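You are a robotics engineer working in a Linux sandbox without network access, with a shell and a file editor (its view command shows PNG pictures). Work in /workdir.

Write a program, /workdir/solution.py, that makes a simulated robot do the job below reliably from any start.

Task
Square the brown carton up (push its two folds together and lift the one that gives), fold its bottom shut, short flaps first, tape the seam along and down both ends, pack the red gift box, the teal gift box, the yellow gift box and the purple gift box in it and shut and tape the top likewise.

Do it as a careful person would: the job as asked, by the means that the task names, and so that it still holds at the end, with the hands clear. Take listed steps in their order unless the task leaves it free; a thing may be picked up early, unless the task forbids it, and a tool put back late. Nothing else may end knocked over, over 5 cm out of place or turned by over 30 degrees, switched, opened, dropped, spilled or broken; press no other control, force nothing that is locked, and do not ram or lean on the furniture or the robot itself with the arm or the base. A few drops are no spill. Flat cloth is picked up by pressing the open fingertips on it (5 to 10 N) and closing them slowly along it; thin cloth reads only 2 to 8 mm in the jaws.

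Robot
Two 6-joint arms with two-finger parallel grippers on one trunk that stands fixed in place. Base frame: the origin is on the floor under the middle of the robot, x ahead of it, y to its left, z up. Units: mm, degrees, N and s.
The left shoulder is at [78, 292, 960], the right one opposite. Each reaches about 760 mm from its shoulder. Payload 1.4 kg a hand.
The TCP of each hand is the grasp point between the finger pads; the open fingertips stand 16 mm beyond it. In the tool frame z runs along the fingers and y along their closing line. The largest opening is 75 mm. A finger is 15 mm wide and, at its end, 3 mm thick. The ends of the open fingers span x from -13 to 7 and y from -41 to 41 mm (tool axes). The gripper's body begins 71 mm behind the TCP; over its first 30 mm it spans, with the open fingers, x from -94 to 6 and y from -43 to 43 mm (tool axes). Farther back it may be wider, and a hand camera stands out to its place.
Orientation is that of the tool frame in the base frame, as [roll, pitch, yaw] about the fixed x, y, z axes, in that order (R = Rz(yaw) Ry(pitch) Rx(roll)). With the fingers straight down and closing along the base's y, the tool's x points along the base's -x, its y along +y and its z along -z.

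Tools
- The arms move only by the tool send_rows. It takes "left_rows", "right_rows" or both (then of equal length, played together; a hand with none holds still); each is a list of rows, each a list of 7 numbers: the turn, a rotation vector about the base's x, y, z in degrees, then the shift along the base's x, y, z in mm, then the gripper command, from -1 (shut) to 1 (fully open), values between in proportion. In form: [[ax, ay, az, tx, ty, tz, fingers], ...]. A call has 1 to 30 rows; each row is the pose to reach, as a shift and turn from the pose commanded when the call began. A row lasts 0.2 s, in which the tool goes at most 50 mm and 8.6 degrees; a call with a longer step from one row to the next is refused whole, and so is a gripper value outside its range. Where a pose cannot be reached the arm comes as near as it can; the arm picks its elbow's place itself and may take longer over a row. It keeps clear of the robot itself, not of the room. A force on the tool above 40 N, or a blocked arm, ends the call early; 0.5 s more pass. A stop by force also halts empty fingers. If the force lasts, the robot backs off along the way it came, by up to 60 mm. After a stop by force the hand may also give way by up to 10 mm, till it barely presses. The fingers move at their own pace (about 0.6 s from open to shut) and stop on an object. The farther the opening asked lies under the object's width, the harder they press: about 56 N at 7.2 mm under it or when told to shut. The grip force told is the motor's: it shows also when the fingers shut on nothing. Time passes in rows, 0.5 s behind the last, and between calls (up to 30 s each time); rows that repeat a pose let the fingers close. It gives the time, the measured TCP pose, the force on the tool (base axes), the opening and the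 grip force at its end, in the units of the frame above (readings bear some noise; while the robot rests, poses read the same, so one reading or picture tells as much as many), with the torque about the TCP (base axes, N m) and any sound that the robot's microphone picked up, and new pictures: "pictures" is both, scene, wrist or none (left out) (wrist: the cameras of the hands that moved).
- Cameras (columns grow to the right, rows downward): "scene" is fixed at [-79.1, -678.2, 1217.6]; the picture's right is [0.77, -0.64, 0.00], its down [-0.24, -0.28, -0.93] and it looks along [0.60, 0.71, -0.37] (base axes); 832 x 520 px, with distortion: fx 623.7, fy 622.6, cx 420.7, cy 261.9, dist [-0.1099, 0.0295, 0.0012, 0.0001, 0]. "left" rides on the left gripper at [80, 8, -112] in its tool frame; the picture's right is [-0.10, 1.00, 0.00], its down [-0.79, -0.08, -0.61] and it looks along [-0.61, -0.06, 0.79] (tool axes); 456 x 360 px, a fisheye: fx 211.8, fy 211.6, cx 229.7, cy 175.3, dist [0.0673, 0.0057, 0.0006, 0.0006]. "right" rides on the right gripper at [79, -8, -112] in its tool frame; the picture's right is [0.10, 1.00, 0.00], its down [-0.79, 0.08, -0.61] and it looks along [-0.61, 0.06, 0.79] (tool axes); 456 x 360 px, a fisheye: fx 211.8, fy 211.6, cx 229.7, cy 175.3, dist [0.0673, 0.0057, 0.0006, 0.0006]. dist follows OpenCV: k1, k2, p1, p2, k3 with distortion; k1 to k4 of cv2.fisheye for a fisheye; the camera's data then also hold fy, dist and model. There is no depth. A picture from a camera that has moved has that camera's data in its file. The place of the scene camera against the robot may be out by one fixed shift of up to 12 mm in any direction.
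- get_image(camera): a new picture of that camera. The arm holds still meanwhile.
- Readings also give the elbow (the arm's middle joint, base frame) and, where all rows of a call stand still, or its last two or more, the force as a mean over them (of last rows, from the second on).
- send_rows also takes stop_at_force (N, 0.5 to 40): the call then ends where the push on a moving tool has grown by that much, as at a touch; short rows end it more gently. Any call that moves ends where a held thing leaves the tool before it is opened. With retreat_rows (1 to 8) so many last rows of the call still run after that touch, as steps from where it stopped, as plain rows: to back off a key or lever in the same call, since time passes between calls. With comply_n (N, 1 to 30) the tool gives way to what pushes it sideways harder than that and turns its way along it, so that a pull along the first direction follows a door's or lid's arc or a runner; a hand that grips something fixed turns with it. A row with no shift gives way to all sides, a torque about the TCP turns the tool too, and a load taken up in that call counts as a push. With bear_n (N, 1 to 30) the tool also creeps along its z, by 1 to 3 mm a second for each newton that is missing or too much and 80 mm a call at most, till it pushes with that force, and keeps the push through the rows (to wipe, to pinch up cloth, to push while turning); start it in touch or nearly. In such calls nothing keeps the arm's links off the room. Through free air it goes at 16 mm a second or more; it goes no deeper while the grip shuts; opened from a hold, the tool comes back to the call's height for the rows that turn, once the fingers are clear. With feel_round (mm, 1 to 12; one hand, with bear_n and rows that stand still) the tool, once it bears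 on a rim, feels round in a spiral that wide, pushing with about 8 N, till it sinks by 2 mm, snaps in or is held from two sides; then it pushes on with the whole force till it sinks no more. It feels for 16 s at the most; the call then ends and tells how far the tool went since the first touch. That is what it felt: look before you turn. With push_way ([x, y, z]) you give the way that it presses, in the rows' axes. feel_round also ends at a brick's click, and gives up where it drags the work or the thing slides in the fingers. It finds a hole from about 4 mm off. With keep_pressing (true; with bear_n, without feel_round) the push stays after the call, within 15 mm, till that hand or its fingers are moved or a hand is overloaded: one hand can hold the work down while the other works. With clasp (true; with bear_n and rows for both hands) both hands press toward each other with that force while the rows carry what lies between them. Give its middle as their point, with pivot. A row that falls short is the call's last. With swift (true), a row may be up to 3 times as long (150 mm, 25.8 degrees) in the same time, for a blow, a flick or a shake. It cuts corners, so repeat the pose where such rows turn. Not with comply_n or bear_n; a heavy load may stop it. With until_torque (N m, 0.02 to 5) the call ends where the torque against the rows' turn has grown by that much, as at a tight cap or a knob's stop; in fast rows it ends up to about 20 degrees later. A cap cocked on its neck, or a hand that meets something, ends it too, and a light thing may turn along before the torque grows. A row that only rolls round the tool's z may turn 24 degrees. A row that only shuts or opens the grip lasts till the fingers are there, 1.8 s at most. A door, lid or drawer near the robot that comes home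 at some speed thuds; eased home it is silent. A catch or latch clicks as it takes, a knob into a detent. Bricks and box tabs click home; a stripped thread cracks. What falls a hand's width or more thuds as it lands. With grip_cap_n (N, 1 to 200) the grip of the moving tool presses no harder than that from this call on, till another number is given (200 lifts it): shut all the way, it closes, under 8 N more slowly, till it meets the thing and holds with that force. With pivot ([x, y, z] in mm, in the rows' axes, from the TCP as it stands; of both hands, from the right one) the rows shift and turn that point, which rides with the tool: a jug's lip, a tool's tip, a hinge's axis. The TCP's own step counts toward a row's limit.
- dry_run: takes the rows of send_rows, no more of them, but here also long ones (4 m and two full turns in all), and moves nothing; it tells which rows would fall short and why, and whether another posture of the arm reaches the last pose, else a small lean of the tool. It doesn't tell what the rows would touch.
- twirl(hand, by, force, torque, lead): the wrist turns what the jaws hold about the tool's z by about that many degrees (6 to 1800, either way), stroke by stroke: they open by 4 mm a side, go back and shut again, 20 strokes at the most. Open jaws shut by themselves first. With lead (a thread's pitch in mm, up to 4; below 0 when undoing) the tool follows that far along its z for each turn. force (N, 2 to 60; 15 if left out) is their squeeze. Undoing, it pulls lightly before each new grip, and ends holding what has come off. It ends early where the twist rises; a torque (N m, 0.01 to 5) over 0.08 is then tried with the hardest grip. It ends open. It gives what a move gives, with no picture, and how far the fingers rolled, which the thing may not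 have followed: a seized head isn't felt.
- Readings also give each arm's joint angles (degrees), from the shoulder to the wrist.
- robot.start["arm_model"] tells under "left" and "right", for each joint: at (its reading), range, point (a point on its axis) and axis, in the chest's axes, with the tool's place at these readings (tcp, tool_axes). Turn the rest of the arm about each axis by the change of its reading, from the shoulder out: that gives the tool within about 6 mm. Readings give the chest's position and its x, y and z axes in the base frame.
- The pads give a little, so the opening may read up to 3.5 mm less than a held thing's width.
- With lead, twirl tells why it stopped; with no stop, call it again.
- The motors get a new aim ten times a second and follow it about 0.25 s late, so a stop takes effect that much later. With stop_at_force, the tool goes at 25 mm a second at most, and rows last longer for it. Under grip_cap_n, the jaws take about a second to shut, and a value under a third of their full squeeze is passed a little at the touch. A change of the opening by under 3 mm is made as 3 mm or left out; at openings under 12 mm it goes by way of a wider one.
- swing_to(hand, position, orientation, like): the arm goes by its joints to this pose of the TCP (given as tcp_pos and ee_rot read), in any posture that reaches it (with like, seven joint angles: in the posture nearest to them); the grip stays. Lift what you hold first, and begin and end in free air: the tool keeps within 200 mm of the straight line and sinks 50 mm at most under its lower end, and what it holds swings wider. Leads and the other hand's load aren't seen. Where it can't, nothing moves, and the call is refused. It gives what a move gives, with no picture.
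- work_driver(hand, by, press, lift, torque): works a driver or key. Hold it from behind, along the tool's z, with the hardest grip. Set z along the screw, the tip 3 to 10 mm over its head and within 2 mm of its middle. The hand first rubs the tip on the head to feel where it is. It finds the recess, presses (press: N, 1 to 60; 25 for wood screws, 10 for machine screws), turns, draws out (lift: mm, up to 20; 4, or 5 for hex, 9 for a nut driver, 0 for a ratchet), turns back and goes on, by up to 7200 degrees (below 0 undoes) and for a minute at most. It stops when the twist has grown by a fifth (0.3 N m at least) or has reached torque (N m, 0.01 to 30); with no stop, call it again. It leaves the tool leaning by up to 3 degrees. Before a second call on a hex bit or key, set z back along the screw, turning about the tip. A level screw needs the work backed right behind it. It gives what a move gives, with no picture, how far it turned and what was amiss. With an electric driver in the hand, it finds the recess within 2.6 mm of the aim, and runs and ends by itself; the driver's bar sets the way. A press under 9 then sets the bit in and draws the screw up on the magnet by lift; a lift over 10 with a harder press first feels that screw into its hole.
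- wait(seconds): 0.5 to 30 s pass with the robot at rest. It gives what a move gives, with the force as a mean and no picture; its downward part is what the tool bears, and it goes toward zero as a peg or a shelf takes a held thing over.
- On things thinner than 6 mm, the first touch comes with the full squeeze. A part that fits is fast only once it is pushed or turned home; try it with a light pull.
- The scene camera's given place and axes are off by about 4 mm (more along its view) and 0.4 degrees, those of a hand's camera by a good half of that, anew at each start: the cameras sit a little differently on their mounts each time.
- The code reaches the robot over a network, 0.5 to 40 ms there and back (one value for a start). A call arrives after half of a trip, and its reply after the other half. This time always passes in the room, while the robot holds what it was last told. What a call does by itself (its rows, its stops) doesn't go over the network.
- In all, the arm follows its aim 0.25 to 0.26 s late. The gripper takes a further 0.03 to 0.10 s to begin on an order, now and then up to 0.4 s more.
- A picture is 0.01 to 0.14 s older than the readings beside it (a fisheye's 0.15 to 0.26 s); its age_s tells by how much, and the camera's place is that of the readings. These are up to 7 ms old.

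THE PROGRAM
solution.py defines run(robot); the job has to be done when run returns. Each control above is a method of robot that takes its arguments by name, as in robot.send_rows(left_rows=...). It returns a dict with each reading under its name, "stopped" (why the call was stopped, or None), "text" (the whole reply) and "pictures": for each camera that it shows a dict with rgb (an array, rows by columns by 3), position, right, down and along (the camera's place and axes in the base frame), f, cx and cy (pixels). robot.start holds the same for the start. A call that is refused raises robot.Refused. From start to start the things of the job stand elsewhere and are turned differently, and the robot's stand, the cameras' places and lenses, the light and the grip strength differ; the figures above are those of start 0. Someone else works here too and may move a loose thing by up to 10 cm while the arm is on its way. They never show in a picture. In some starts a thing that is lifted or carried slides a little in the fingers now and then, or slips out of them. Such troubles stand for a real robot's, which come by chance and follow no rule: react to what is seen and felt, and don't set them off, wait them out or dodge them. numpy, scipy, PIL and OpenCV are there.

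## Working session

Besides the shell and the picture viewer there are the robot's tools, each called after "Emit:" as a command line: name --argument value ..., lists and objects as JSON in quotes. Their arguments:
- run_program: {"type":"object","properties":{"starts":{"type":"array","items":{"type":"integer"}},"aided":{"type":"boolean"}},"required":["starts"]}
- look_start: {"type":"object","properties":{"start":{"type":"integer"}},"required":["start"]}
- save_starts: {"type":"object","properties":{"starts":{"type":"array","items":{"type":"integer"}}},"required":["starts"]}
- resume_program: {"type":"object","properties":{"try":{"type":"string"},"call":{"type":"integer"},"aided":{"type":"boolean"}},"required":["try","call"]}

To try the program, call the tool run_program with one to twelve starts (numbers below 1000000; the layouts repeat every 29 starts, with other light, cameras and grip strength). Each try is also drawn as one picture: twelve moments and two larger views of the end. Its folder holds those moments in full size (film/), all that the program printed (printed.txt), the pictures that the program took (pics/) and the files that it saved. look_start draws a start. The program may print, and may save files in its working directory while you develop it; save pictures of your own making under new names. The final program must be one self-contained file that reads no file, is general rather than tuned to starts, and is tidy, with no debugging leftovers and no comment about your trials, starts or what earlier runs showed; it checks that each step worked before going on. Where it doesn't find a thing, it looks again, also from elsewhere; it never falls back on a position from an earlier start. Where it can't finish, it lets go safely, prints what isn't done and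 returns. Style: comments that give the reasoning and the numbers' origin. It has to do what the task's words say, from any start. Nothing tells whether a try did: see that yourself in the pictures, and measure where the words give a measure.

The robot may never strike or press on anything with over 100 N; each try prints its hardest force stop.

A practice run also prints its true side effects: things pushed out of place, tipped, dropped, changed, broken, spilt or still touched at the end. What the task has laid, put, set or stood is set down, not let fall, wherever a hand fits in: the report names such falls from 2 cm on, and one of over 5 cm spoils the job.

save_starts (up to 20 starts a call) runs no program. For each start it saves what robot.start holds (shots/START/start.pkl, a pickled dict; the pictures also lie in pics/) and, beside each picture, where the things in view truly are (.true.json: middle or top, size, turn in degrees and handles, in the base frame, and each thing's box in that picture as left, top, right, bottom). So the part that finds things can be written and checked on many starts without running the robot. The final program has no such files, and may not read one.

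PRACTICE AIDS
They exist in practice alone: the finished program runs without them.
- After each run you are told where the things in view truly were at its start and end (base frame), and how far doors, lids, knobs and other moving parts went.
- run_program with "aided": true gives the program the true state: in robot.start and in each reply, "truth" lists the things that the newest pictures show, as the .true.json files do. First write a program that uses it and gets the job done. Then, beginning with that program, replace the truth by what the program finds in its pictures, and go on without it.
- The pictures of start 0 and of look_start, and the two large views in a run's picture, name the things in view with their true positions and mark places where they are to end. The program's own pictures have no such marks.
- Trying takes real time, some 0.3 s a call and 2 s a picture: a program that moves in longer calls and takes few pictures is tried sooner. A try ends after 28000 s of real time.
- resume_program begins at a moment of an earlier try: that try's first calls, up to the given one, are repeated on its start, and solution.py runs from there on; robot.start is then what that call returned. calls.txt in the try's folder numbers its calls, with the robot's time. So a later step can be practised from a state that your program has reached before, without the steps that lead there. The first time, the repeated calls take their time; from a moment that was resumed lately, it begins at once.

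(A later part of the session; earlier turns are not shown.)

Emit:
run_program --starts '[49,34]' --aided true

```text
start 49: the program ran to its end; ended at 224 s after 115 calls; force stops 0; side effects: none; picture: runs/067_start49/film.png
truly, at the start (base frame, mm): brown carton middle [402.0, -152.0, 742.0], turned -84.0 degrees; red gift box middle [485.0, 70.0, 786.0], turned 89.0 degrees; brown carton inside top [358.0, -156.0, 818.0], turned -84.0 degrees; teal gift box middle [492.0, 170.0, 786.0], turned 82.0 degrees; yellow gift box middle [385.0, 77.0, 786.0], turned 84.0 degrees; purple gift box middle [393.0, 177.0, 786.0], turned 91.0 degrees; brown carton left bottom flap middle [314.0, -126.0, 748.0], turned to 0.0 degrees (shut 90.0, open 0.0); brown carton front bottom flap middle [314.0, -161.0, 742.0], turned to 0.0 degrees (shut 90.0, open 0.0); brown carton left wall middle [399.0, -117.0, 748.0], turned to 2.0 degrees (shut 90.0, open 0.0); brown carton back bottom flap middle [331.0, -310.0, 751.0], turned to 0.0 degrees (shut 90.0, open 0.0); brown carton left top flap middle [483.0, -107.0, 748.0], turned to 0.0 degrees (shut 90.0, open 0.0); brown carton back wall middle [419.0, -301.0, 751.0], turned to 178.0 degrees (shut 90.0, open 0.0); brown carton front top flap middle [491.0, -142.0, 742.0], turned to 0.0 degrees (shut 90.0, open 0.0); gift board middle [439.0, 123.0, 744.0], turned 86.0 degrees; brown carton back top flap middle [507.0, -291.0, 751.0], turned to 0.0 degrees (shut 90.0, open 0.0)
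truly, at the end (base frame, mm): brown carton middle [400.0, -196.0, 866.0], turned -52.0 degrees; red gift box middle [485.0, 70.0, 786.0], turned 89.0 degrees; brown carton inside top [460.0, -149.0, 911.0], turned -52.0 degrees; teal gift box middle [492.0, 170.0, 786.0], turned 82.0 degrees; yellow gift box middle [385.0, 77.0, 786.0], turned 84.0 degrees; brown carton right bottom flap middle [528.0, -235.0, 951.0], turned to -1.3 degrees (shut 90.0, open 0.0); brown carton left bottom flap middle [389.0, -59.0, 951.0], turned to 0.0 degrees (shut 90.0, open 0.0); brown carton right wall middle [528.0, -234.0, 866.0], turned to 91.9 degrees (shut 90.0, open 0.0); brown carton left wall middle [389.0, -59.0, 866.0], turned to 91.9 degrees (shut 90.0, open 0.0); brown carton back bottom flap middle [517.0, -97.0, 955.0], turned to -0.2 degrees (shut 90.0, open 0.0); brown carton front bottom flap middle [400.0, -196.0, 955.0], turned to 0.0 degrees (shut 90.0, open 0.0); brown carton right top flap middle [528.0, -234.0, 782.0], turned to 0.3 degrees (shut 90.0, open 0.0); brown carton back wall middle [517.0, -97.0, 866.0], turned to 88.1 degrees (shut 90.0, open 0.0); brown carton left top flap middle [389.0, -59.0, 782.0], turned to 0.0 degrees (shut 90.0, open 0.0); brown carton back top flap middle [516.0, -97.0, 778.0], turned to 1.1 degrees (shut 90.0, open 0.0); brown carton front top flap middle [400.0, -196.0, 778.0], turned to 0.5 degrees (shut 90.0, open 0.0)
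truly, parts that move: brown carton left bottom flap turns from 90 (shut) to 0 (open) degrees: 0 at the start, 0 to 0 on the way, 0 at the end; brown carton front bottom flap turns from 90 (shut) to 0 (open) degrees: 0 at the start, -0.8 to 0.2 on the way, 0 at the end; brown carton left wall turns from 90 (shut) to 0 (open) degrees: 2 at the start, 2 to 135 on the way, 91.9 at the end; brown carton back bottom flap turns from 90 (shut) to 0 (open) degrees: 0 at the start, -10.6 to 12 on the way, -0.2 at the end; brown carton left top flap turns from 90 (shut) to 0 (open) degrees: 0 at the start, 0 to 0 on the way, 0 at the end; brown carton back wall turns from 90 (shut) to 0 (open) degrees: 178 at the start, 45 to 178 on the way, 88.1 at the end; brown carton front top flap turns from 90 (shut) to 0 (open) degrees: 0 at the start, 0 to 4.1 on the way, 0.5 at the end; brown carton back top flap turns from 90 (shut) to 0 (open) degrees: 0 at the start, 0 to 1.8 on the way, 1.1 at the end

start 34: the program ran to its end; ended at 284 s after 150 calls; force stops 0; side effects: carton front bottom is still touched; picture: runs/067_start34/film.png
truly, at the start (base frame, mm): red gift box middle [473.0, 218.0, 786.0], turned -156.0 degrees; brown carton inside top [422.0, -105.0, 818.0], turned -94.0 degrees; teal gift box middle [380.0, 183.0, 786.0], turned -163.0 degrees; yellow gift box middle [509.0, 125.0, 786.0], turned -161.0 degrees; purple gift box middle [415.0, 89.0, 786.0], turned -154.0 degrees; brown carton left bottom flap middle [384.0, -67.0, 748.0], turned to 0.0 degrees (shut 90.0, open 0.0); brown carton front bottom flap middle [378.0, -101.0, 742.0], turned to 0.0 degrees (shut 90.0, open 0.0); gift board middle [444.0, 154.0, 744.0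], turned -159.0 degrees; brown carton left wall middle [469.0, -73.0, 748.0], turned to 2.0 degrees (shut 90.0, open 0.0); brown carton back bottom flap middle [367.0, -251.0, 751.0], turned to 0.0 degrees (shut 90.0, open 0.0); brown carton right bottom flap middle [369.0, -286.0, 744.0], turned to -0.0 degrees (shut 90.0, open 0.0); brown carton back wall middle [456.0, -257.0, 751.0], turned to 178.0 degrees (shut 90.0, open 0.0); brown carton left top flap middle [554.0, -79.0, 748.0], turned to 0.0 degrees (shut 90.0, open 0.0); brown carton right wall middle [453.0, -293.0, 744.0], turned to 2.0 degrees (shut 90.0, open 0.0); brown carton front top flap middle [555.0, -114.0, 742.0], turned to 0.0 degrees (shut 90.0, open 0.0); brown carton back top flap middle [544.0, -264.0, 751.0], turned to 0.0 degrees (shut 90.0, open 0.0)
truly, at the end (base frame, mm): brown carton middle [389.0, -196.0, 866.0], turned -68.0 degrees; red gift box middle [473.0, 218.0, 786.0], turned -156.0 degrees; teal gift box middle [380.0, 183.0, 786.0], turned -163.0 degrees; yellow gift box middle [509.0, 125.0, 786.0], turned -161.0 degrees; purple gift box middle [415.0, 89.0, 786.0], turned -154.0 degrees; brown carton back bottom flap middle [531.0, -139.0, 955.0], turned to 1.5 degrees (shut 90.0, open 0.0); brown carton front bottom flap middle [390.0, -196.0, 955.0], turned to 1.5 degrees (shut 90.0, open 0.0); brown carton back wall middle [532.0, -138.0, 866.0], turned to 90.4 degrees (shut 90.0, open 0.0); brown carton right bottom flap middle [497.0, -255.0, 948.0], turned to 25.6 degrees (shut 90.0, open 0.0); brown carton left bottom flap middle [422.0, -73.0, 950.0], turned to 15.3 degrees (shut 90.0, open 0.0); brown carton right wall middle [503.0, -271.0, 866.0],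 turned to 89.6 degrees (shut 90.0, open 0.0); brown carton left wall middle [418.0, -64.0, 866.0], turned to 89.6 degrees (shut 90.0, open 0.0); brown carton front top flap middle [389.0, -196.0, 778.0], turned to -0.2 degrees (shut 90.0, open 0.0); brown carton right top flap middle [503.0, -270.0, 782.0], turned to 0.4 degrees (shut 90.0, open 0.0); brown carton left top flap middle [418.0, -64.0, 782.0], turned to 0.0 degrees (shut 90.0, open 0.0); carton leaflet middle [818.0, -96.0, 873.0], turned -98.0 degrees
truly, parts that move: brown carton left bottom flap turns from 90 (shut) to 0 (open) degrees: 0 at the start, -0.2 to 31.1 on the way, 15.3 at the end; brown carton front bottom flap turns from 90 (shut) to 0 (open) degrees: 0 at the start, -2.6 to 2.7 on the way, 1.5 at the end; brown carton left wall turns from 90 (shut) to 0 (open) degrees: 2 at the start, 2 to 135 on the way, 89.6 at the end; brown carton back bottom flap turns from 90 (shut) to 0 (open) degrees: 0 at the start, -16.2 to 12.2 on the way, 1.5 at the end; brown carton right bottom flap turns from 90 (shut) to 0 (open) degrees: -0 at the start, -2.9 to 50.3 on the way, 25.6 at the end; brown carton back wall turns from 90 (shut) to 0 (open) degrees: 178 at the start, 45 to 178 on the way, 90.4 at the end; brown carton left top flap turns from 90 (shut) to 0 (open) degrees: 0 at the start, 0 to 0 on the way, 0 at the end; brown carton right wall turns from 90 (shut) to 0 (open) degrees: 2 at the start, 2 to 135 on the way, 89.6 at the end
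```

```bash
cd /workdir; ls runs | tail -2; for r in $(ls -d runs/* | tail -2); do echo == $r; grep -v "^search\|locate\|^travel\|^[0-9]* [0-9]*s \|^check" $r/say.txt | cut -c1-220; done
```

```text
067_start34
067_start49
== runs/067_start34
left [ 0.1  0.2  0.   3.3 -0.6 -0.4] [ 0.4  1.  -4.  -0.3 -0.9] [ 0.  -0.  -0.1  1.6  2.1 -1.2]
right [-0.1  0.2 -0.2  0.8  0.  -3.2] [-0.3  1.9 -2.4 -0.  -0.9] [ 0.1  0.2  0.2  3.5 -0.6 -0.3]
scene [ 0.3 -0.1  0.1  0.2 -5.1 -2.6] edge 298.0 strays [0 0 1 1 0 0 2 1 1 1 0 1 1 0 1 1 1 0 0]
fits 92 {'red': 82, 'teal': 74, 'yellow': 70, 'purple': 76, 'gun': 55, 'card': 76, 'tape': 94, 'gift': 94} card [723.1 -84.4  -7.3]
flat [-0.2 -1.2 -0.1] red [ 1.2 -0.1 -0.7] teal [ 0.7 -0.1 -0.6] yellow [ 0.5 -0.6 -0.5] purple [ 1.   0.1 -0. ] gun [ 0.5 -0.8 -0.1] tape [-1.2 -1.4 -0.2] gift [ 1.2 -0.7 -0.5]
=== KEPT surveyed at call 41
lie 433.5 0.9 470.0 -90.0 -80.0
sight [ 0.   0.   0.1 -3.3  0.6  1.1] [ 0.   0.  -0.2  0.   0.   0.   0.   0. ] 97 75
LOOK 88 [474.8 -94.5 -89.2   2.1   0.    0.    0.    0. ] lying
   err [-1.1 -0.5  0.2] 0.3 corner 2.0
lie 120.4 0.9 470.0 -90.0 -80.0
sight [-0.   0.1  0.1 -4.3  0.4  1.6] [ 0.   0.  -0.2  0.   0.   0.   0.   0. ] 91 69
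LOOK 85 [474.4 -91.3 -82.7   2.1   0.    0.    0.    0. ] lying
   err [-0.5 -0.6  0.2] 0.3 corner 2.0
lie 6.3 0.9 470.0 -90.0 -80.0
=== KEPT shifted at call 66
choose left 0.1 7.3 [[-0.11 0.99 -0.08] [0.69 0.02 -0.72]]
sight [-0.1  0.1 -0.  -0.6 -0.2 -1.1] [ 0.  -0.   0.2 -1.6 -0.4  1.1] [ 0.   0.  -0.4  0.   0.   0.   0.   0. ] 89 152
LOOK 83 [480.4 -89.4 -83.8  62.6   0.5   1.8  -0.9  -0. ] lying
   err [ 1.1 -0.8  0.1] 0.0 corner 62.4
=== KEPT opened at call 87
spot [ 450. -130.  744.] 23.7
stand 4.7 8.9 -25 26 [[0.98 0 0.17] [0 -1 -0] [0.17 0 -0.98]]
sight [-0.  -0.  -0.   0.5 -0.2  0.1] [ 0.   0.   0.1  0.3 -0.3 -0.7  0.3  0. ] 96 76
pinch [3.6]
LOOK 86 [ 444.7 -151.7  -52.9   63.5    0.2   -1.     0.9    1.3] up
   err [-0.3 -2.2  1.1] 0.3 corner 63.1
=== KEPT standing at call 103
spot [ 450. -130.  744.] 23.7
both [22.47 0 0 29.59] -1.5 5.7 0.0 0.0 [[-0.43 0.56 -0.71] [0.43 -0.56 -0.71]] [[-0.49 0.65 -0.57] [0.35 -0.46 -0.82]]
sight [-0.1 -0.1 -0.1 -0.8 -1.2  2.4] [ 0.  -0.  -0.  -0.7 -0.9  1.8] [ 0.   0.   0.3 -0.3  0.   0.6 -1.1 -0.6] 87 130
pinch [9 9.4]
LOOK 87 [ 460.2 -137.8  -52.5   91.     0.7   -1.1    0.3    0.5] up
   err [ 0.7 -1.3  1.1] -0.2 corner 90.9
=== KEPT squared at call 122
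both [13.94 1 35 26.36] 7.9 10.0 0.0 -15.0 [[-0.5 0.65 -0.57] [0.33 -0.47 -0.82]] [[-0.69 -0.65 -0.32] [0.28 0.17 -0.95]]
sight [-0.1 -0.   0.  -1.2  0.3  2. ] [ 0.  -0.  -0.1  0.8  0.4  2.2] [ 0.   0.   0.2 -0.1 -0.2 -0.4 -0.2 -0.5] 93 194
LOOK 84 [ 458.4 -158.   -55.5   83.9   90.    89.9    0.1    1.1] up
   err [-0.1 -1.   1.1] -0.8 corner 83.3 LBF=15 RBF=26
=== KEPT short at call 138
both [0.95 17 13 28.04] 20.9 10.0 0.0 0.0 [[-0.84 -0.54 -0.08] [0.41 -0.53 -0.74]] [[-0.4 -0.58 -0.71] [0.35 0.62 -0.7]]
sight [-0.1 -0.  -0.1 -3.8 -2.6  3. ] [ 0.   0.  -0.  -0.5 -0.2  4.4] [ 0.   0.   0.6 -0.3  0.   0.  -0.4 -0.3] 84 109
CUT stopped in row 7 (left hand): the arm was blocked (hand on something outside); the commanded pose is now the measured one None
TROUBLE a move was cut short: stopped in row 7 (left hand): the arm was blocked (hand on something outside); the commanded pose is now the measured one
== runs/067_start49
left [-0.1  0.1 -0.2 -2.4 -1.3 -1.1] [ 1.2  2.3 -1.3 -0.1 -1. ] [ 0.  -0.2 -0.1  0.8 -0.3 -1.7]
right [ 0.5  0.1  0.   2.2  1.6 -4.3] [-1.3  1.9 -1.2 -0.1 -0.7] [ 0.1  0.  -0.   1.4 -0.3 -2. ]
scene [-0.2  0.3 -0.2  1.2 -8.8  5.7] edge 250.0 strays [0 0 0 0 1 0 2 2 1 1 1 0 0 0 1 0 1 0 0]
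fits 94 {'red': 78, 'teal': 64, 'yellow': 57, 'purple': 87, 'gun': 60, 'card': 62, 'tape': 89, 'gift': 94} card [ 699.5 -179.4   15.8]
flat [-1.5 -2.6 -0.5] red [ 0.4 -3.  -0.8] teal [ 1.6 -3.5 -1. ] yellow [ 0.9 -1.5 -0.6] purple [ 1.  -2.2 -0.9] gun [-4.1 -3.  -1.1] tape [-5.1 -3.1 -1.1] gift [ 1.  -2.3 -0.7]
=== KEPT surveyed at call 41
lie 2317.8 0.0 450.0 -130.0 -84.0
sight [-0.   0.   0.   0.4  0.4  0.7] [ 0.   0.  -0.1  0.   0.   0.   0.   0. ] 99 67
LOOK 96 [ 442.9 -134.   -83.9    2.1    0.     0.     0.     0. ] lying
lie 25.6 0.0 450.0 -130.0 -84.0
=== KEPT shifted at call 55
choose left 2.5 4.7 [[-0.1 0.98 -0.15] [0.6 -0.06 -0.8]]
sight [-0.1  0.1 -0.   0.2 -0.2 -1.5] [-0.  -0.1  0.1 -0.3 -1.4  0.9] [ 0.   0.  -0.2  0.   0.   0.   0.   0. ] 90 155
LOOK 87 [ 447.2 -132.7  -85.5   69.4   -0.8    3.6   -0.6    0.2] lying
   err [-2.3 -2.5  0.2] -0.4 corner 69.1
=== KEPT opened at call 76
spot [ 450. -140.  744.] 13.6
stand 3.8 9.4 -25 26 [[1 -0 0.09] [-0 -1 0] [0.09 0 -1]]
sight [-0.  -0.1 -0.  -0.3  1.7  0.1] [ 0.   0.   0.2  1.1  0.2 -1.2  0.5 -0.3] 76 72
pinch [8.1]
LOOK 89 [ 449.4 -158.1  -53.2   65.9    0.3   -0.4   -0.7    1.6] up
   err [-1.6 -2.6  1.1] -0.0 corner 66.4
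=== KEPT standing at call 92
spot [ 450. -140.  744.] 13.6
both [27.54 0 0 34.73] -1.5 4.9 0.0 0.0 [[-0.42 0.57 -0.71] [0.42 -0.57 -0.71]] [[-0.49 0.66 -0.57] [0.34 -0.46 -0.82]]
sight [-0.   0.  -0.  -1.5 -0.9  2.1] [-0.   0.   0.  -0.8  0.6  1.1] [ 0.   0.  -0.1  0.2  0.   0.2 -0.  -0.3] 87 135
pinch [3 2.6]
LOOK 84 [ 457.2 -149.   -52.2   92.     0.    -0.2   -1.     1.5] up
   err [-1.3 -2.5  1.1] -0.6 corner 91.9
=== KEPT squared at call 112
both [18.25 0 30 32.02] 5.5 9.6 0.0 -30.0 [[-0.49 0.62 -0.61] [0.41 -0.45 -0.79]] [[-0.74 -0.63 -0.22] [0.21 0.09 -0.97]]
sight [-0.   0.  -0.  -2.   0.1  2.1] [-0.   0.1  0.  -5.6  4.6 -2. ] [ 0.   0.  -0.  -1.6  0.   0.4  0.2 -0.6] 74 137
TROUBLE a place is out of the right hand's reach
```

```bash
cd /workdir && wc -l src/*.py dev/*.py && cat src/a_geometry.py
```

```text
   307 src/a_geometry.py
   238 src/b_motion.py
   127 src/c_things.py
   301 src/d_vision.py
   224 src/e_eyes.py
   660 src/f_steps.py
    52 dev/base.py
    10 dev/build.py
    62 dev/calfit.py
    22 dev/calfit2.py
    22 dev/col.py
    10 dev/crop.py
    41 dev/em.py
    50 dev/em2.py
    18 dev/em3.py
    21 dev/em4.py
    14 dev/exp.py
    32 dev/fake.py
    15 dev/gs.py
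    27 dev/gs2.py
    19 dev/gs3.py
    20 dev/gs4.py
     7 dev/gunkin.py
   139 dev/harness.py
   174 dev/job.py
    31 dev/kin.py
    25 dev/lay.py
     6 dev/layouts.py
  2010 dev/lib.py
    14 dev/mont.py
    11 dev/ov.py
    15 dev/overlay.py
    87 dev/plan.py
    16 dev/prof.py
    41 dev/rig0.py
   155 dev/rig1.py
     9 dev/t1.py
     6 dev/t10.py
     9 dev/t2.py
     4 dev/t3.py
    13 dev/t4.py
     4 dev/t5.py
     4 dev/t6.py
    13 dev/t7.py
    31 dev/t8.py
    15 dev/t9.py
    13 dev/truecam.py
    75 dev/vw.py
    29 dev/wide.py
  5248 total
from collections import namedtuple
from functools import lru_cache

import cv2
import numpy as np
from scipy.ndimage import map_coordinates
from scipy.optimize import least_squares
from scipy.spatial.transform import Rotation

# ---------------------------------------------------------------- geometry (mm, degrees, N)

X, Y, Z = np.eye(3)
ZERO = np.zeros(3)
TABLE = 740.0


class Trouble(Exception):
    """A step did not go as planned."""


def sind(a):
    return np.sin(np.radians(a))


def cosd(a):
    return np.cos(np.radians(a))


def norm(v):
    return np.linalg.norm(v, axis=-1)


def unit(v):
    v = np.asarray(v, float)
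    return v / norm(v)[..., None]


def wrap(a, period=360):
    return (a + period / 2) % period - period / 2


def angle(a, b):
    return np.degrees(np.arccos(np.clip((unit(a) * unit(b)).sum(-1), -1, 1)))


def heading(v):
    return np.degrees(np.arctan2(v[1], v[0]))


def turn(rotvec):
    return Rotation.from_rotvec(rotvec, degrees=True).as_matrix()


def rotvec(R):
    return Rotation.from_matrix(R).as_rotvec(degrees=True)


def about(axis, a):
    """Turn about the base's axis number 0, 1 or 2; a may be an array."""
    i, j = (axis + 1) % 3, (axis + 2) % 3
    R = np.zeros(np.shape(a) + (3, 3))
    R[..., axis, axis] = 1
    R[..., i, i] = R[..., j, j] = cosd(a)
    R[..., j, i], R[..., i, j] = sind(a), -sind(a)
    return R


def yawed(a):
    return about(2, a)


def frame(z, x):
    """The orientation with this z axis whose x axis comes nearest to x."""
    z = unit(z)
    x = unit(x - z * np.dot(x, z))
    return np.array([x, np.cross(z, x), z]).T


def between(a, b, f):
    return a + (b - a) * f


def ease(f):
    f = np.clip(f, 0, 1)
    return f * f * (3 - 2 * f)


def shortfall(value, want):
    return np.maximum(0, want - value) ** 2


class Guess:
    """Numbers to be fitted to pictures, believed to lie within `spread` of where they start."""

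    def __init__(self, value, spread):
        self.value, self.mean, self.spread = (np.array(v, float) for v in (value, value, spread))


class Block:
    """A cuboid, for keeping clear of things."""

    def __init__(self, centre, axes, size):
        self.centre, self.axes, self.half = np.array(centre, float), axes, np.array(size) / 2
        self.top = self.centre[2] + np.abs(axes[2]) @ self.half

    def distance(self, columns):
        centre, axes, half = (v.astype(columns.dtype) for v in (self.centre, self.axes, self.half))
        d = np.abs(axes.T @ (columns - centre[:, None])) - half[:, None]
        return np.sqrt((np.maximum(d, 0) ** 2).sum(0)) + np.minimum(d.max(0), 0)


# ---------------------------------------------------------------- the arms' model

# Links and ranges as robot.start["arm_model"] gives them; its third joint is a dummy.
SIDE = {"left": -1, "right": 1}
OTHER = {"left": "right", "right": "left"}
LOW = np.array([-148, -88, 20, -88, 2, -118.0])  # the elbow is straight at 14
HIGH = np.array([173, 118, 175, 88, 178, 118.0])
UPPER_ARM, FOREARM, WRIST = np.array([0, 0, 264.0]), np.array([-60, 0, 245.0]), np.array([0.25, 0, 74.26])
HAND = np.array([44, 0, 166.0])  # from the last joint to the TCP
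TIP = np.array([0, 0, 16.0])
DOWN = np.diag([-1.0, 1, -1])

# The motors are springs (N m per radian: their torque over their lag). Behind the motors, unseen by
# the readings, the gears give way (degrees per N m) and have play (degrees), as the cameras show.
STIFFNESS = np.array([80, 80, 80, 10, 10, 10.0])
GIVE = np.array([0.057, 0.057, 0.057, 0.4, 0.4, 0.4])
PLAY = np.array([0, 0, 0, 0.13, 0.16, 0])


@lru_cache
def hand_balls(h, opening):
    """The hand as balls (x, y, z, radius) in the tool frame, fingertips first.

    The fingers are wedges with a hollow -x side that thicken from 3 to 25 mm; then come the
    gripper's plate, its motor, and the camera on its bracket."""
    balls = []
    for z, back, thick in ((13, -6, 3), (4, -12, 4), (-6, -19, 7), (-16, -27, 10), (-29, -37, 16), (-42, -50, 22), (-57, -78, 25)):
        r = max(thick / 2, 3)
        across = np.linspace(back, 6 - r, int((6 - r - back) / max(1.3 * r, 7)) + 1 + (z < 10))
        balls += [(x, s * (opening + thick) / 2, z, r) for x in across for s in (-1, 1)]
    balls += [(x, y, -78, 11) for x in (-84, -64, -44, -24, -4) for y in (-34, 0, 34)] + [(-82, 0, -96, 14)]
    balls += [(-44, 0, z, 31) for z in (-108, -137, -166)]
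    balls += [(5, 0, -130, 12), (30, 0, -135, 12), (55, 0, -135, 12), (86, -8 * SIDE[h], -120, 20)]
    return np.array(balls, float)


TIPS, FINGERS = 12, len(hand_balls("left", 0)) - 23  # balls of the last 25 mm, and of the whole fingers


def clearance(balls, blocks, enough=60.0):
    """Least distance of each set of balls from the blocks, up to `enough`."""
    flat = balls.reshape(-1, 4).T.astype(np.float32)
    least = np.full(flat.shape[1], enough, np.float32)
    for block in blocks:
        close = np.flatnonzero(flat[2] - flat[3] < block.top + enough)
        least[close] = np.minimum(least[close], block.distance(flat[:3, close]) - flat[3, close])
    return least.reshape(balls.shape[:-1]).min(-1).astype(float)


def gap(a, b):
    """Least distance between two bodies; the thin fingertips are left out."""
    a, b = (v[..., v.reshape(-1, *v.shape[-2:])[0, :, 3] >= 5, :] for v in (a, b))
    a, b = ((v - [400, 0, 950, 0]).astype(np.float32) for v in (a, b))
    square = a[..., :3] @ np.swapaxes(-2 * b[..., :3], -1, -2)
    square += (a[..., :, None, :3] ** 2).sum(-1) + 1
    square += (b[..., None, :, :3] ** 2).sum(-1)
    return ((np.sqrt(square) - a[..., :, None, 3]).min(-2) - b[..., 3]).min(-1).astype(float)


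def spread_orientations():
    """Tool orientations 5 degrees apart in direction (down to slightly up) and 12 in roll."""
    k = np.arange(900) + 0.5
    z, a = k / 720 - 1, k * 137.508
    directions = np.c_[np.sqrt(1 - z * z) * cosd(a), np.sqrt(1 - z * z) * sind(a), z]
    return np.concatenate([frame(d, np.array([-1, 0, -1.01])) @ yawed(np.arange(0, 360, 12)) for d in directions])


ORIENTATIONS = spread_orientations()
JITTER = turn(np.random.default_rng(0).normal(0, 3.5, (200, 3)) * (np.arange(200) > 0)[:, None])

# A place on a planned path: where the tool point is, how the hand has turned since the path's
# start, and the blocks to keep clear of there: all of the hand, and all but its fingers.
Stop = namedtuple("Stop", "at turn blocks near", defaults=(np.eye(3), (), ()))
Choice = namedtuple("Choice", "R cost room balls variant")


class Arm:
    """An arm's kinematics. `mounting` is its shoulder's shift, and its tilt about x and y."""

    def __init__(self, hand, tilt=0.0):
        self.hand, self.side = hand, SIDE[hand]
        self.mounting = Guess([0, 0, 0, 0, tilt], [4, 4, 5, 0.5, 0.6])
        self.offset = Guess(np.zeros(6), [0.8, 0.8, 0.8, 3.5, 1.5, 3.5])  # true joint angles minus readings

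    def shoulder(self):
        """Its place and axes. A shift makes up for the wrist's offset: the TCP is never read far wrong."""
        *shift, roll, pitch = self.mounting.value
        return np.array([60 + 4.4 * self.offset.value[3], -300.0 * self.side, 960]) + shift, about(0, roll) @ about(1, pitch)

    def chain(self, q):
        """For joint angles (..., 6): points on the joints, their axes, the TCP and its orientation."""
        s, (origin, tilt) = self.side, self.shoulder()
        base = tilt @ yawed(s * q[..., 0])
        upper, fore, wrist = (base @ about(1, q[..., 1:k].sum(-1)) for k in (2, 3, 4))
        R = wrist @ about(0, s * (q[..., 4] - 90)) @ yawed(s * q[..., 5])
        links = [0 * base[..., 0], 20.26 * base[..., 0], upper @ UPPER_ARM, fore @ FOREARM, wrist @ WRIST, 0 * base[..., 0]]
        points = origin + np.cumsum(np.stack(links, -2), -2)
        axes = np.stack([s * base[..., 2]] + [base[..., 1]] * 3 + [s * wrist[..., 0], s * R[..., 2]], -2)
        return points, axes, points[..., 5, :] + R @ HAND, R

    def forward(self, q):
        return self.chain(q)[2:]

    def inverse(self, p, R):
        """Joint angles for TCP poses, and how far they stay from the limits (below 0: out of reach)."""
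        s, (origin, tilt) = self.side, self.shoulder()
        c = (p - R @ HAND - origin) @ tilt
        swing = np.degrees(np.arctan2(c[..., 1], c[..., 0]))
        M = yawed(-swing) @ tilt.T @ R
        pitch = wrap(np.degrees(np.arctan2(M[..., 0, 2], M[..., 2, 2])) - 110) + 110
        w = about(1, pitch) @ WRIST
        out, up = np.hypot(c[..., 0], c[..., 1]) - 20.26 - w[..., 0], c[..., 2] - w[..., 2]
        a, b, d = norm(UPPER_ARM), norm(FOREARM), np.hypot(out, up)
        bend = np.arccos(np.clip((d * d - a * a - b * b) / (2 * a * b), -1, 1))
        lift = np.degrees(np.arctan2(out, up) - np.arctan2(b * np.sin(bend), a + b * np.cos(bend)))
        elbow = np.degrees(bend + np.arctan2(-FOREARM[0], FOREARM[2]))
        lean = -np.degrees(np.arcsin(np.clip(M[..., 1, 2], -1, 1)))
        roll = np.degrees(np.arctan2(M[..., 1, 0], M[..., 1, 1]))
        q = np.stack([s * swing, lift, elbow, pitch - lift - elbow, 90 + s * lean, s * roll], -1)
        read = q - self.offset.value
        return q, np.minimum(np.minimum(read - LOW, HIGH - read).min(-1), (a + b - d) / 2)

    def jacobian(self, q, point):
        """Motion of a tool point (m) and turn of the tool per radian of each joint, one joint a row."""
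        points, axes, p, R = self.chain(q)
        return np.hstack([np.cross(axes, p + R @ point - points) / 1000, axes])

    def beyond(self, q, torque=0):
        """How far the joints stand beyond their readings while the motors add this torque."""
        points, axes, p, R = self.chain(q)
        weights = ((2, (points[1] + points[2]) / 2, 11.8), (3, (points[2] + points[3]) / 2, 9.8), (5, points[4], 4.9), (6, p + R @ [-35, 0, -110], 7.8))
        load = sum(np.cross(axes, points - centre)[:, 2] * weight / 1000 * (np.arange(6) < k) for k, centre, weight in weights) - torque
        return self.offset.value + GIVE * load + PLAY * np.tanh(load / 0.03)

    def body(self, q, opening=0, held=()):
        """Hand, held thing and arm as balls (..., n, 4) in the base frame."""
        points, axes, p, R = self.chain(q)
        hand = np.vstack([hand_balls(self.hand, opening), *held])
        _, root, elbow, wrist, last, _ = np.moveaxis(points, -2, 0)
        motor = self.side * axes[..., 4, :]
        arm = [last - 72 * motor, last - 40 * motor, (last + wrist) / 2]
        arm += [wrist + f * (elbow - wrist) for f in np.arange(6) / 5] + [elbow + f * (root - elbow) for f in (0.25, 0.5)]
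        centres = np.concatenate([p[..., None, :] + hand[:, :3] @ np.swapaxes(R, -1, -2), np.stack(arm, -2)], -2)
        radii = np.r_[hand[:, 3], 35, 33, 33, 36, 34, 34, 34, 34, 42, 38, 38]
        return np.concatenate([centres, np.broadcast_to(radii[:, None], centres.shape[:-1] + (1,))], -1)

    def rank(self, stops, prefer, among=ORIENTATIONS, point=TIP, opening=0, want=12, other=None, keep=800):
        """Orientations for a path, best first: liked by prefer, well in reach and clear of things."""
        cost = prefer(among)
        among, cost = among[cost < cost.min() + 200], cost[cost < cost.min() + 200]
        solved = [self.inverse(s.at - s.turn @ among @ point, s.turn @ among) for s in stops]
        margin = np.min([m for _, m in solved], 0)
        cost = cost + shortfall(margin, 16) / 15 + 5 * shortfall(margin, 7)
        best = np.argsort(cost)[:keep]
        balls = np.stack([self.body(q[best], opening) for q, _ in solved], 1)
        room = np.min([np.minimum(clearance(balls[:, k, TIPS:], s.blocks), clearance(balls[:, k, FINGERS:], s.near))
                       for k, s in enumerate(stops)], 0)
        if other is not None:
            room = np.minimum(room, gap(balls, other).min(1) - 12)
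        cost = cost[best] + shortfall(room, want) / 8
        order = np.argsort(cost)
        return Choice(among[best][order], cost[order], np.minimum(room, margin[best] - 4)[order], balls[order], np.zeros(len(order)))

    def choose(self, stops, prefer, **options):
        rough = self.rank(stops, prefer, **options)
        fine = self.rank(stops, prefer, **dict(options, among=JITTER @ rough.R[0]))
        note('choose', self.hand, fine.cost[0], fine.room[0], fine.R[0].T[[0, 2]].round(2).tolist())  # DEV
        if fine.room[0] < -3:
            raise Trouble(f"the {self.hand} hand finds no room to work")
        return fine.R[0]


TOLD = {h: Arm(h) for h in SIDE}  # the arms as the robot itself reckons them


def merged(rankings):
    """One ranking from {variant of the path: its ranking}."""
    fields = [np.concatenate(f) for f in zip(*(r._replace(variant=r.variant + v) for v, r in rankings.items()))]
    order = np.argsort(fields[1])
    return Choice(*(f[order] for f in fields))


def choose_both(left, right, want=28):
    """From two rankings over paths played together, the best pair that keeps the arms apart."""
    total = left.cost[:150, None] + right.cost[:150]
    best = (np.inf,)
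    for i, j in zip(*np.unravel_index(np.argsort(total, axis=None)[:2500], total.shape)):
        if total[i, j] >= best[0]:
            break
        apart = gap(left.balls[i], right.balls[j]).min()
        best = min(best, (total[i, j] + shortfall(apart, want) / 8, i, j, apart))
    _, i, j, apart = best
    note('both', best, left.room[i], right.room[j], left.variant[i], right.variant[j], left.R[i].T[[0, 2]].round(2).tolist(), right.R[j].T[[0, 2]].round(2).tolist())  # DEV
    if min(left.room[i], right.room[j], apart - 12) < -3:
        raise Trouble("the two hands find no room to work together")
    return {"left": left.R[i], "right": right.R[j]}, {"left": left.variant[i], "right": right.variant[j]}
```

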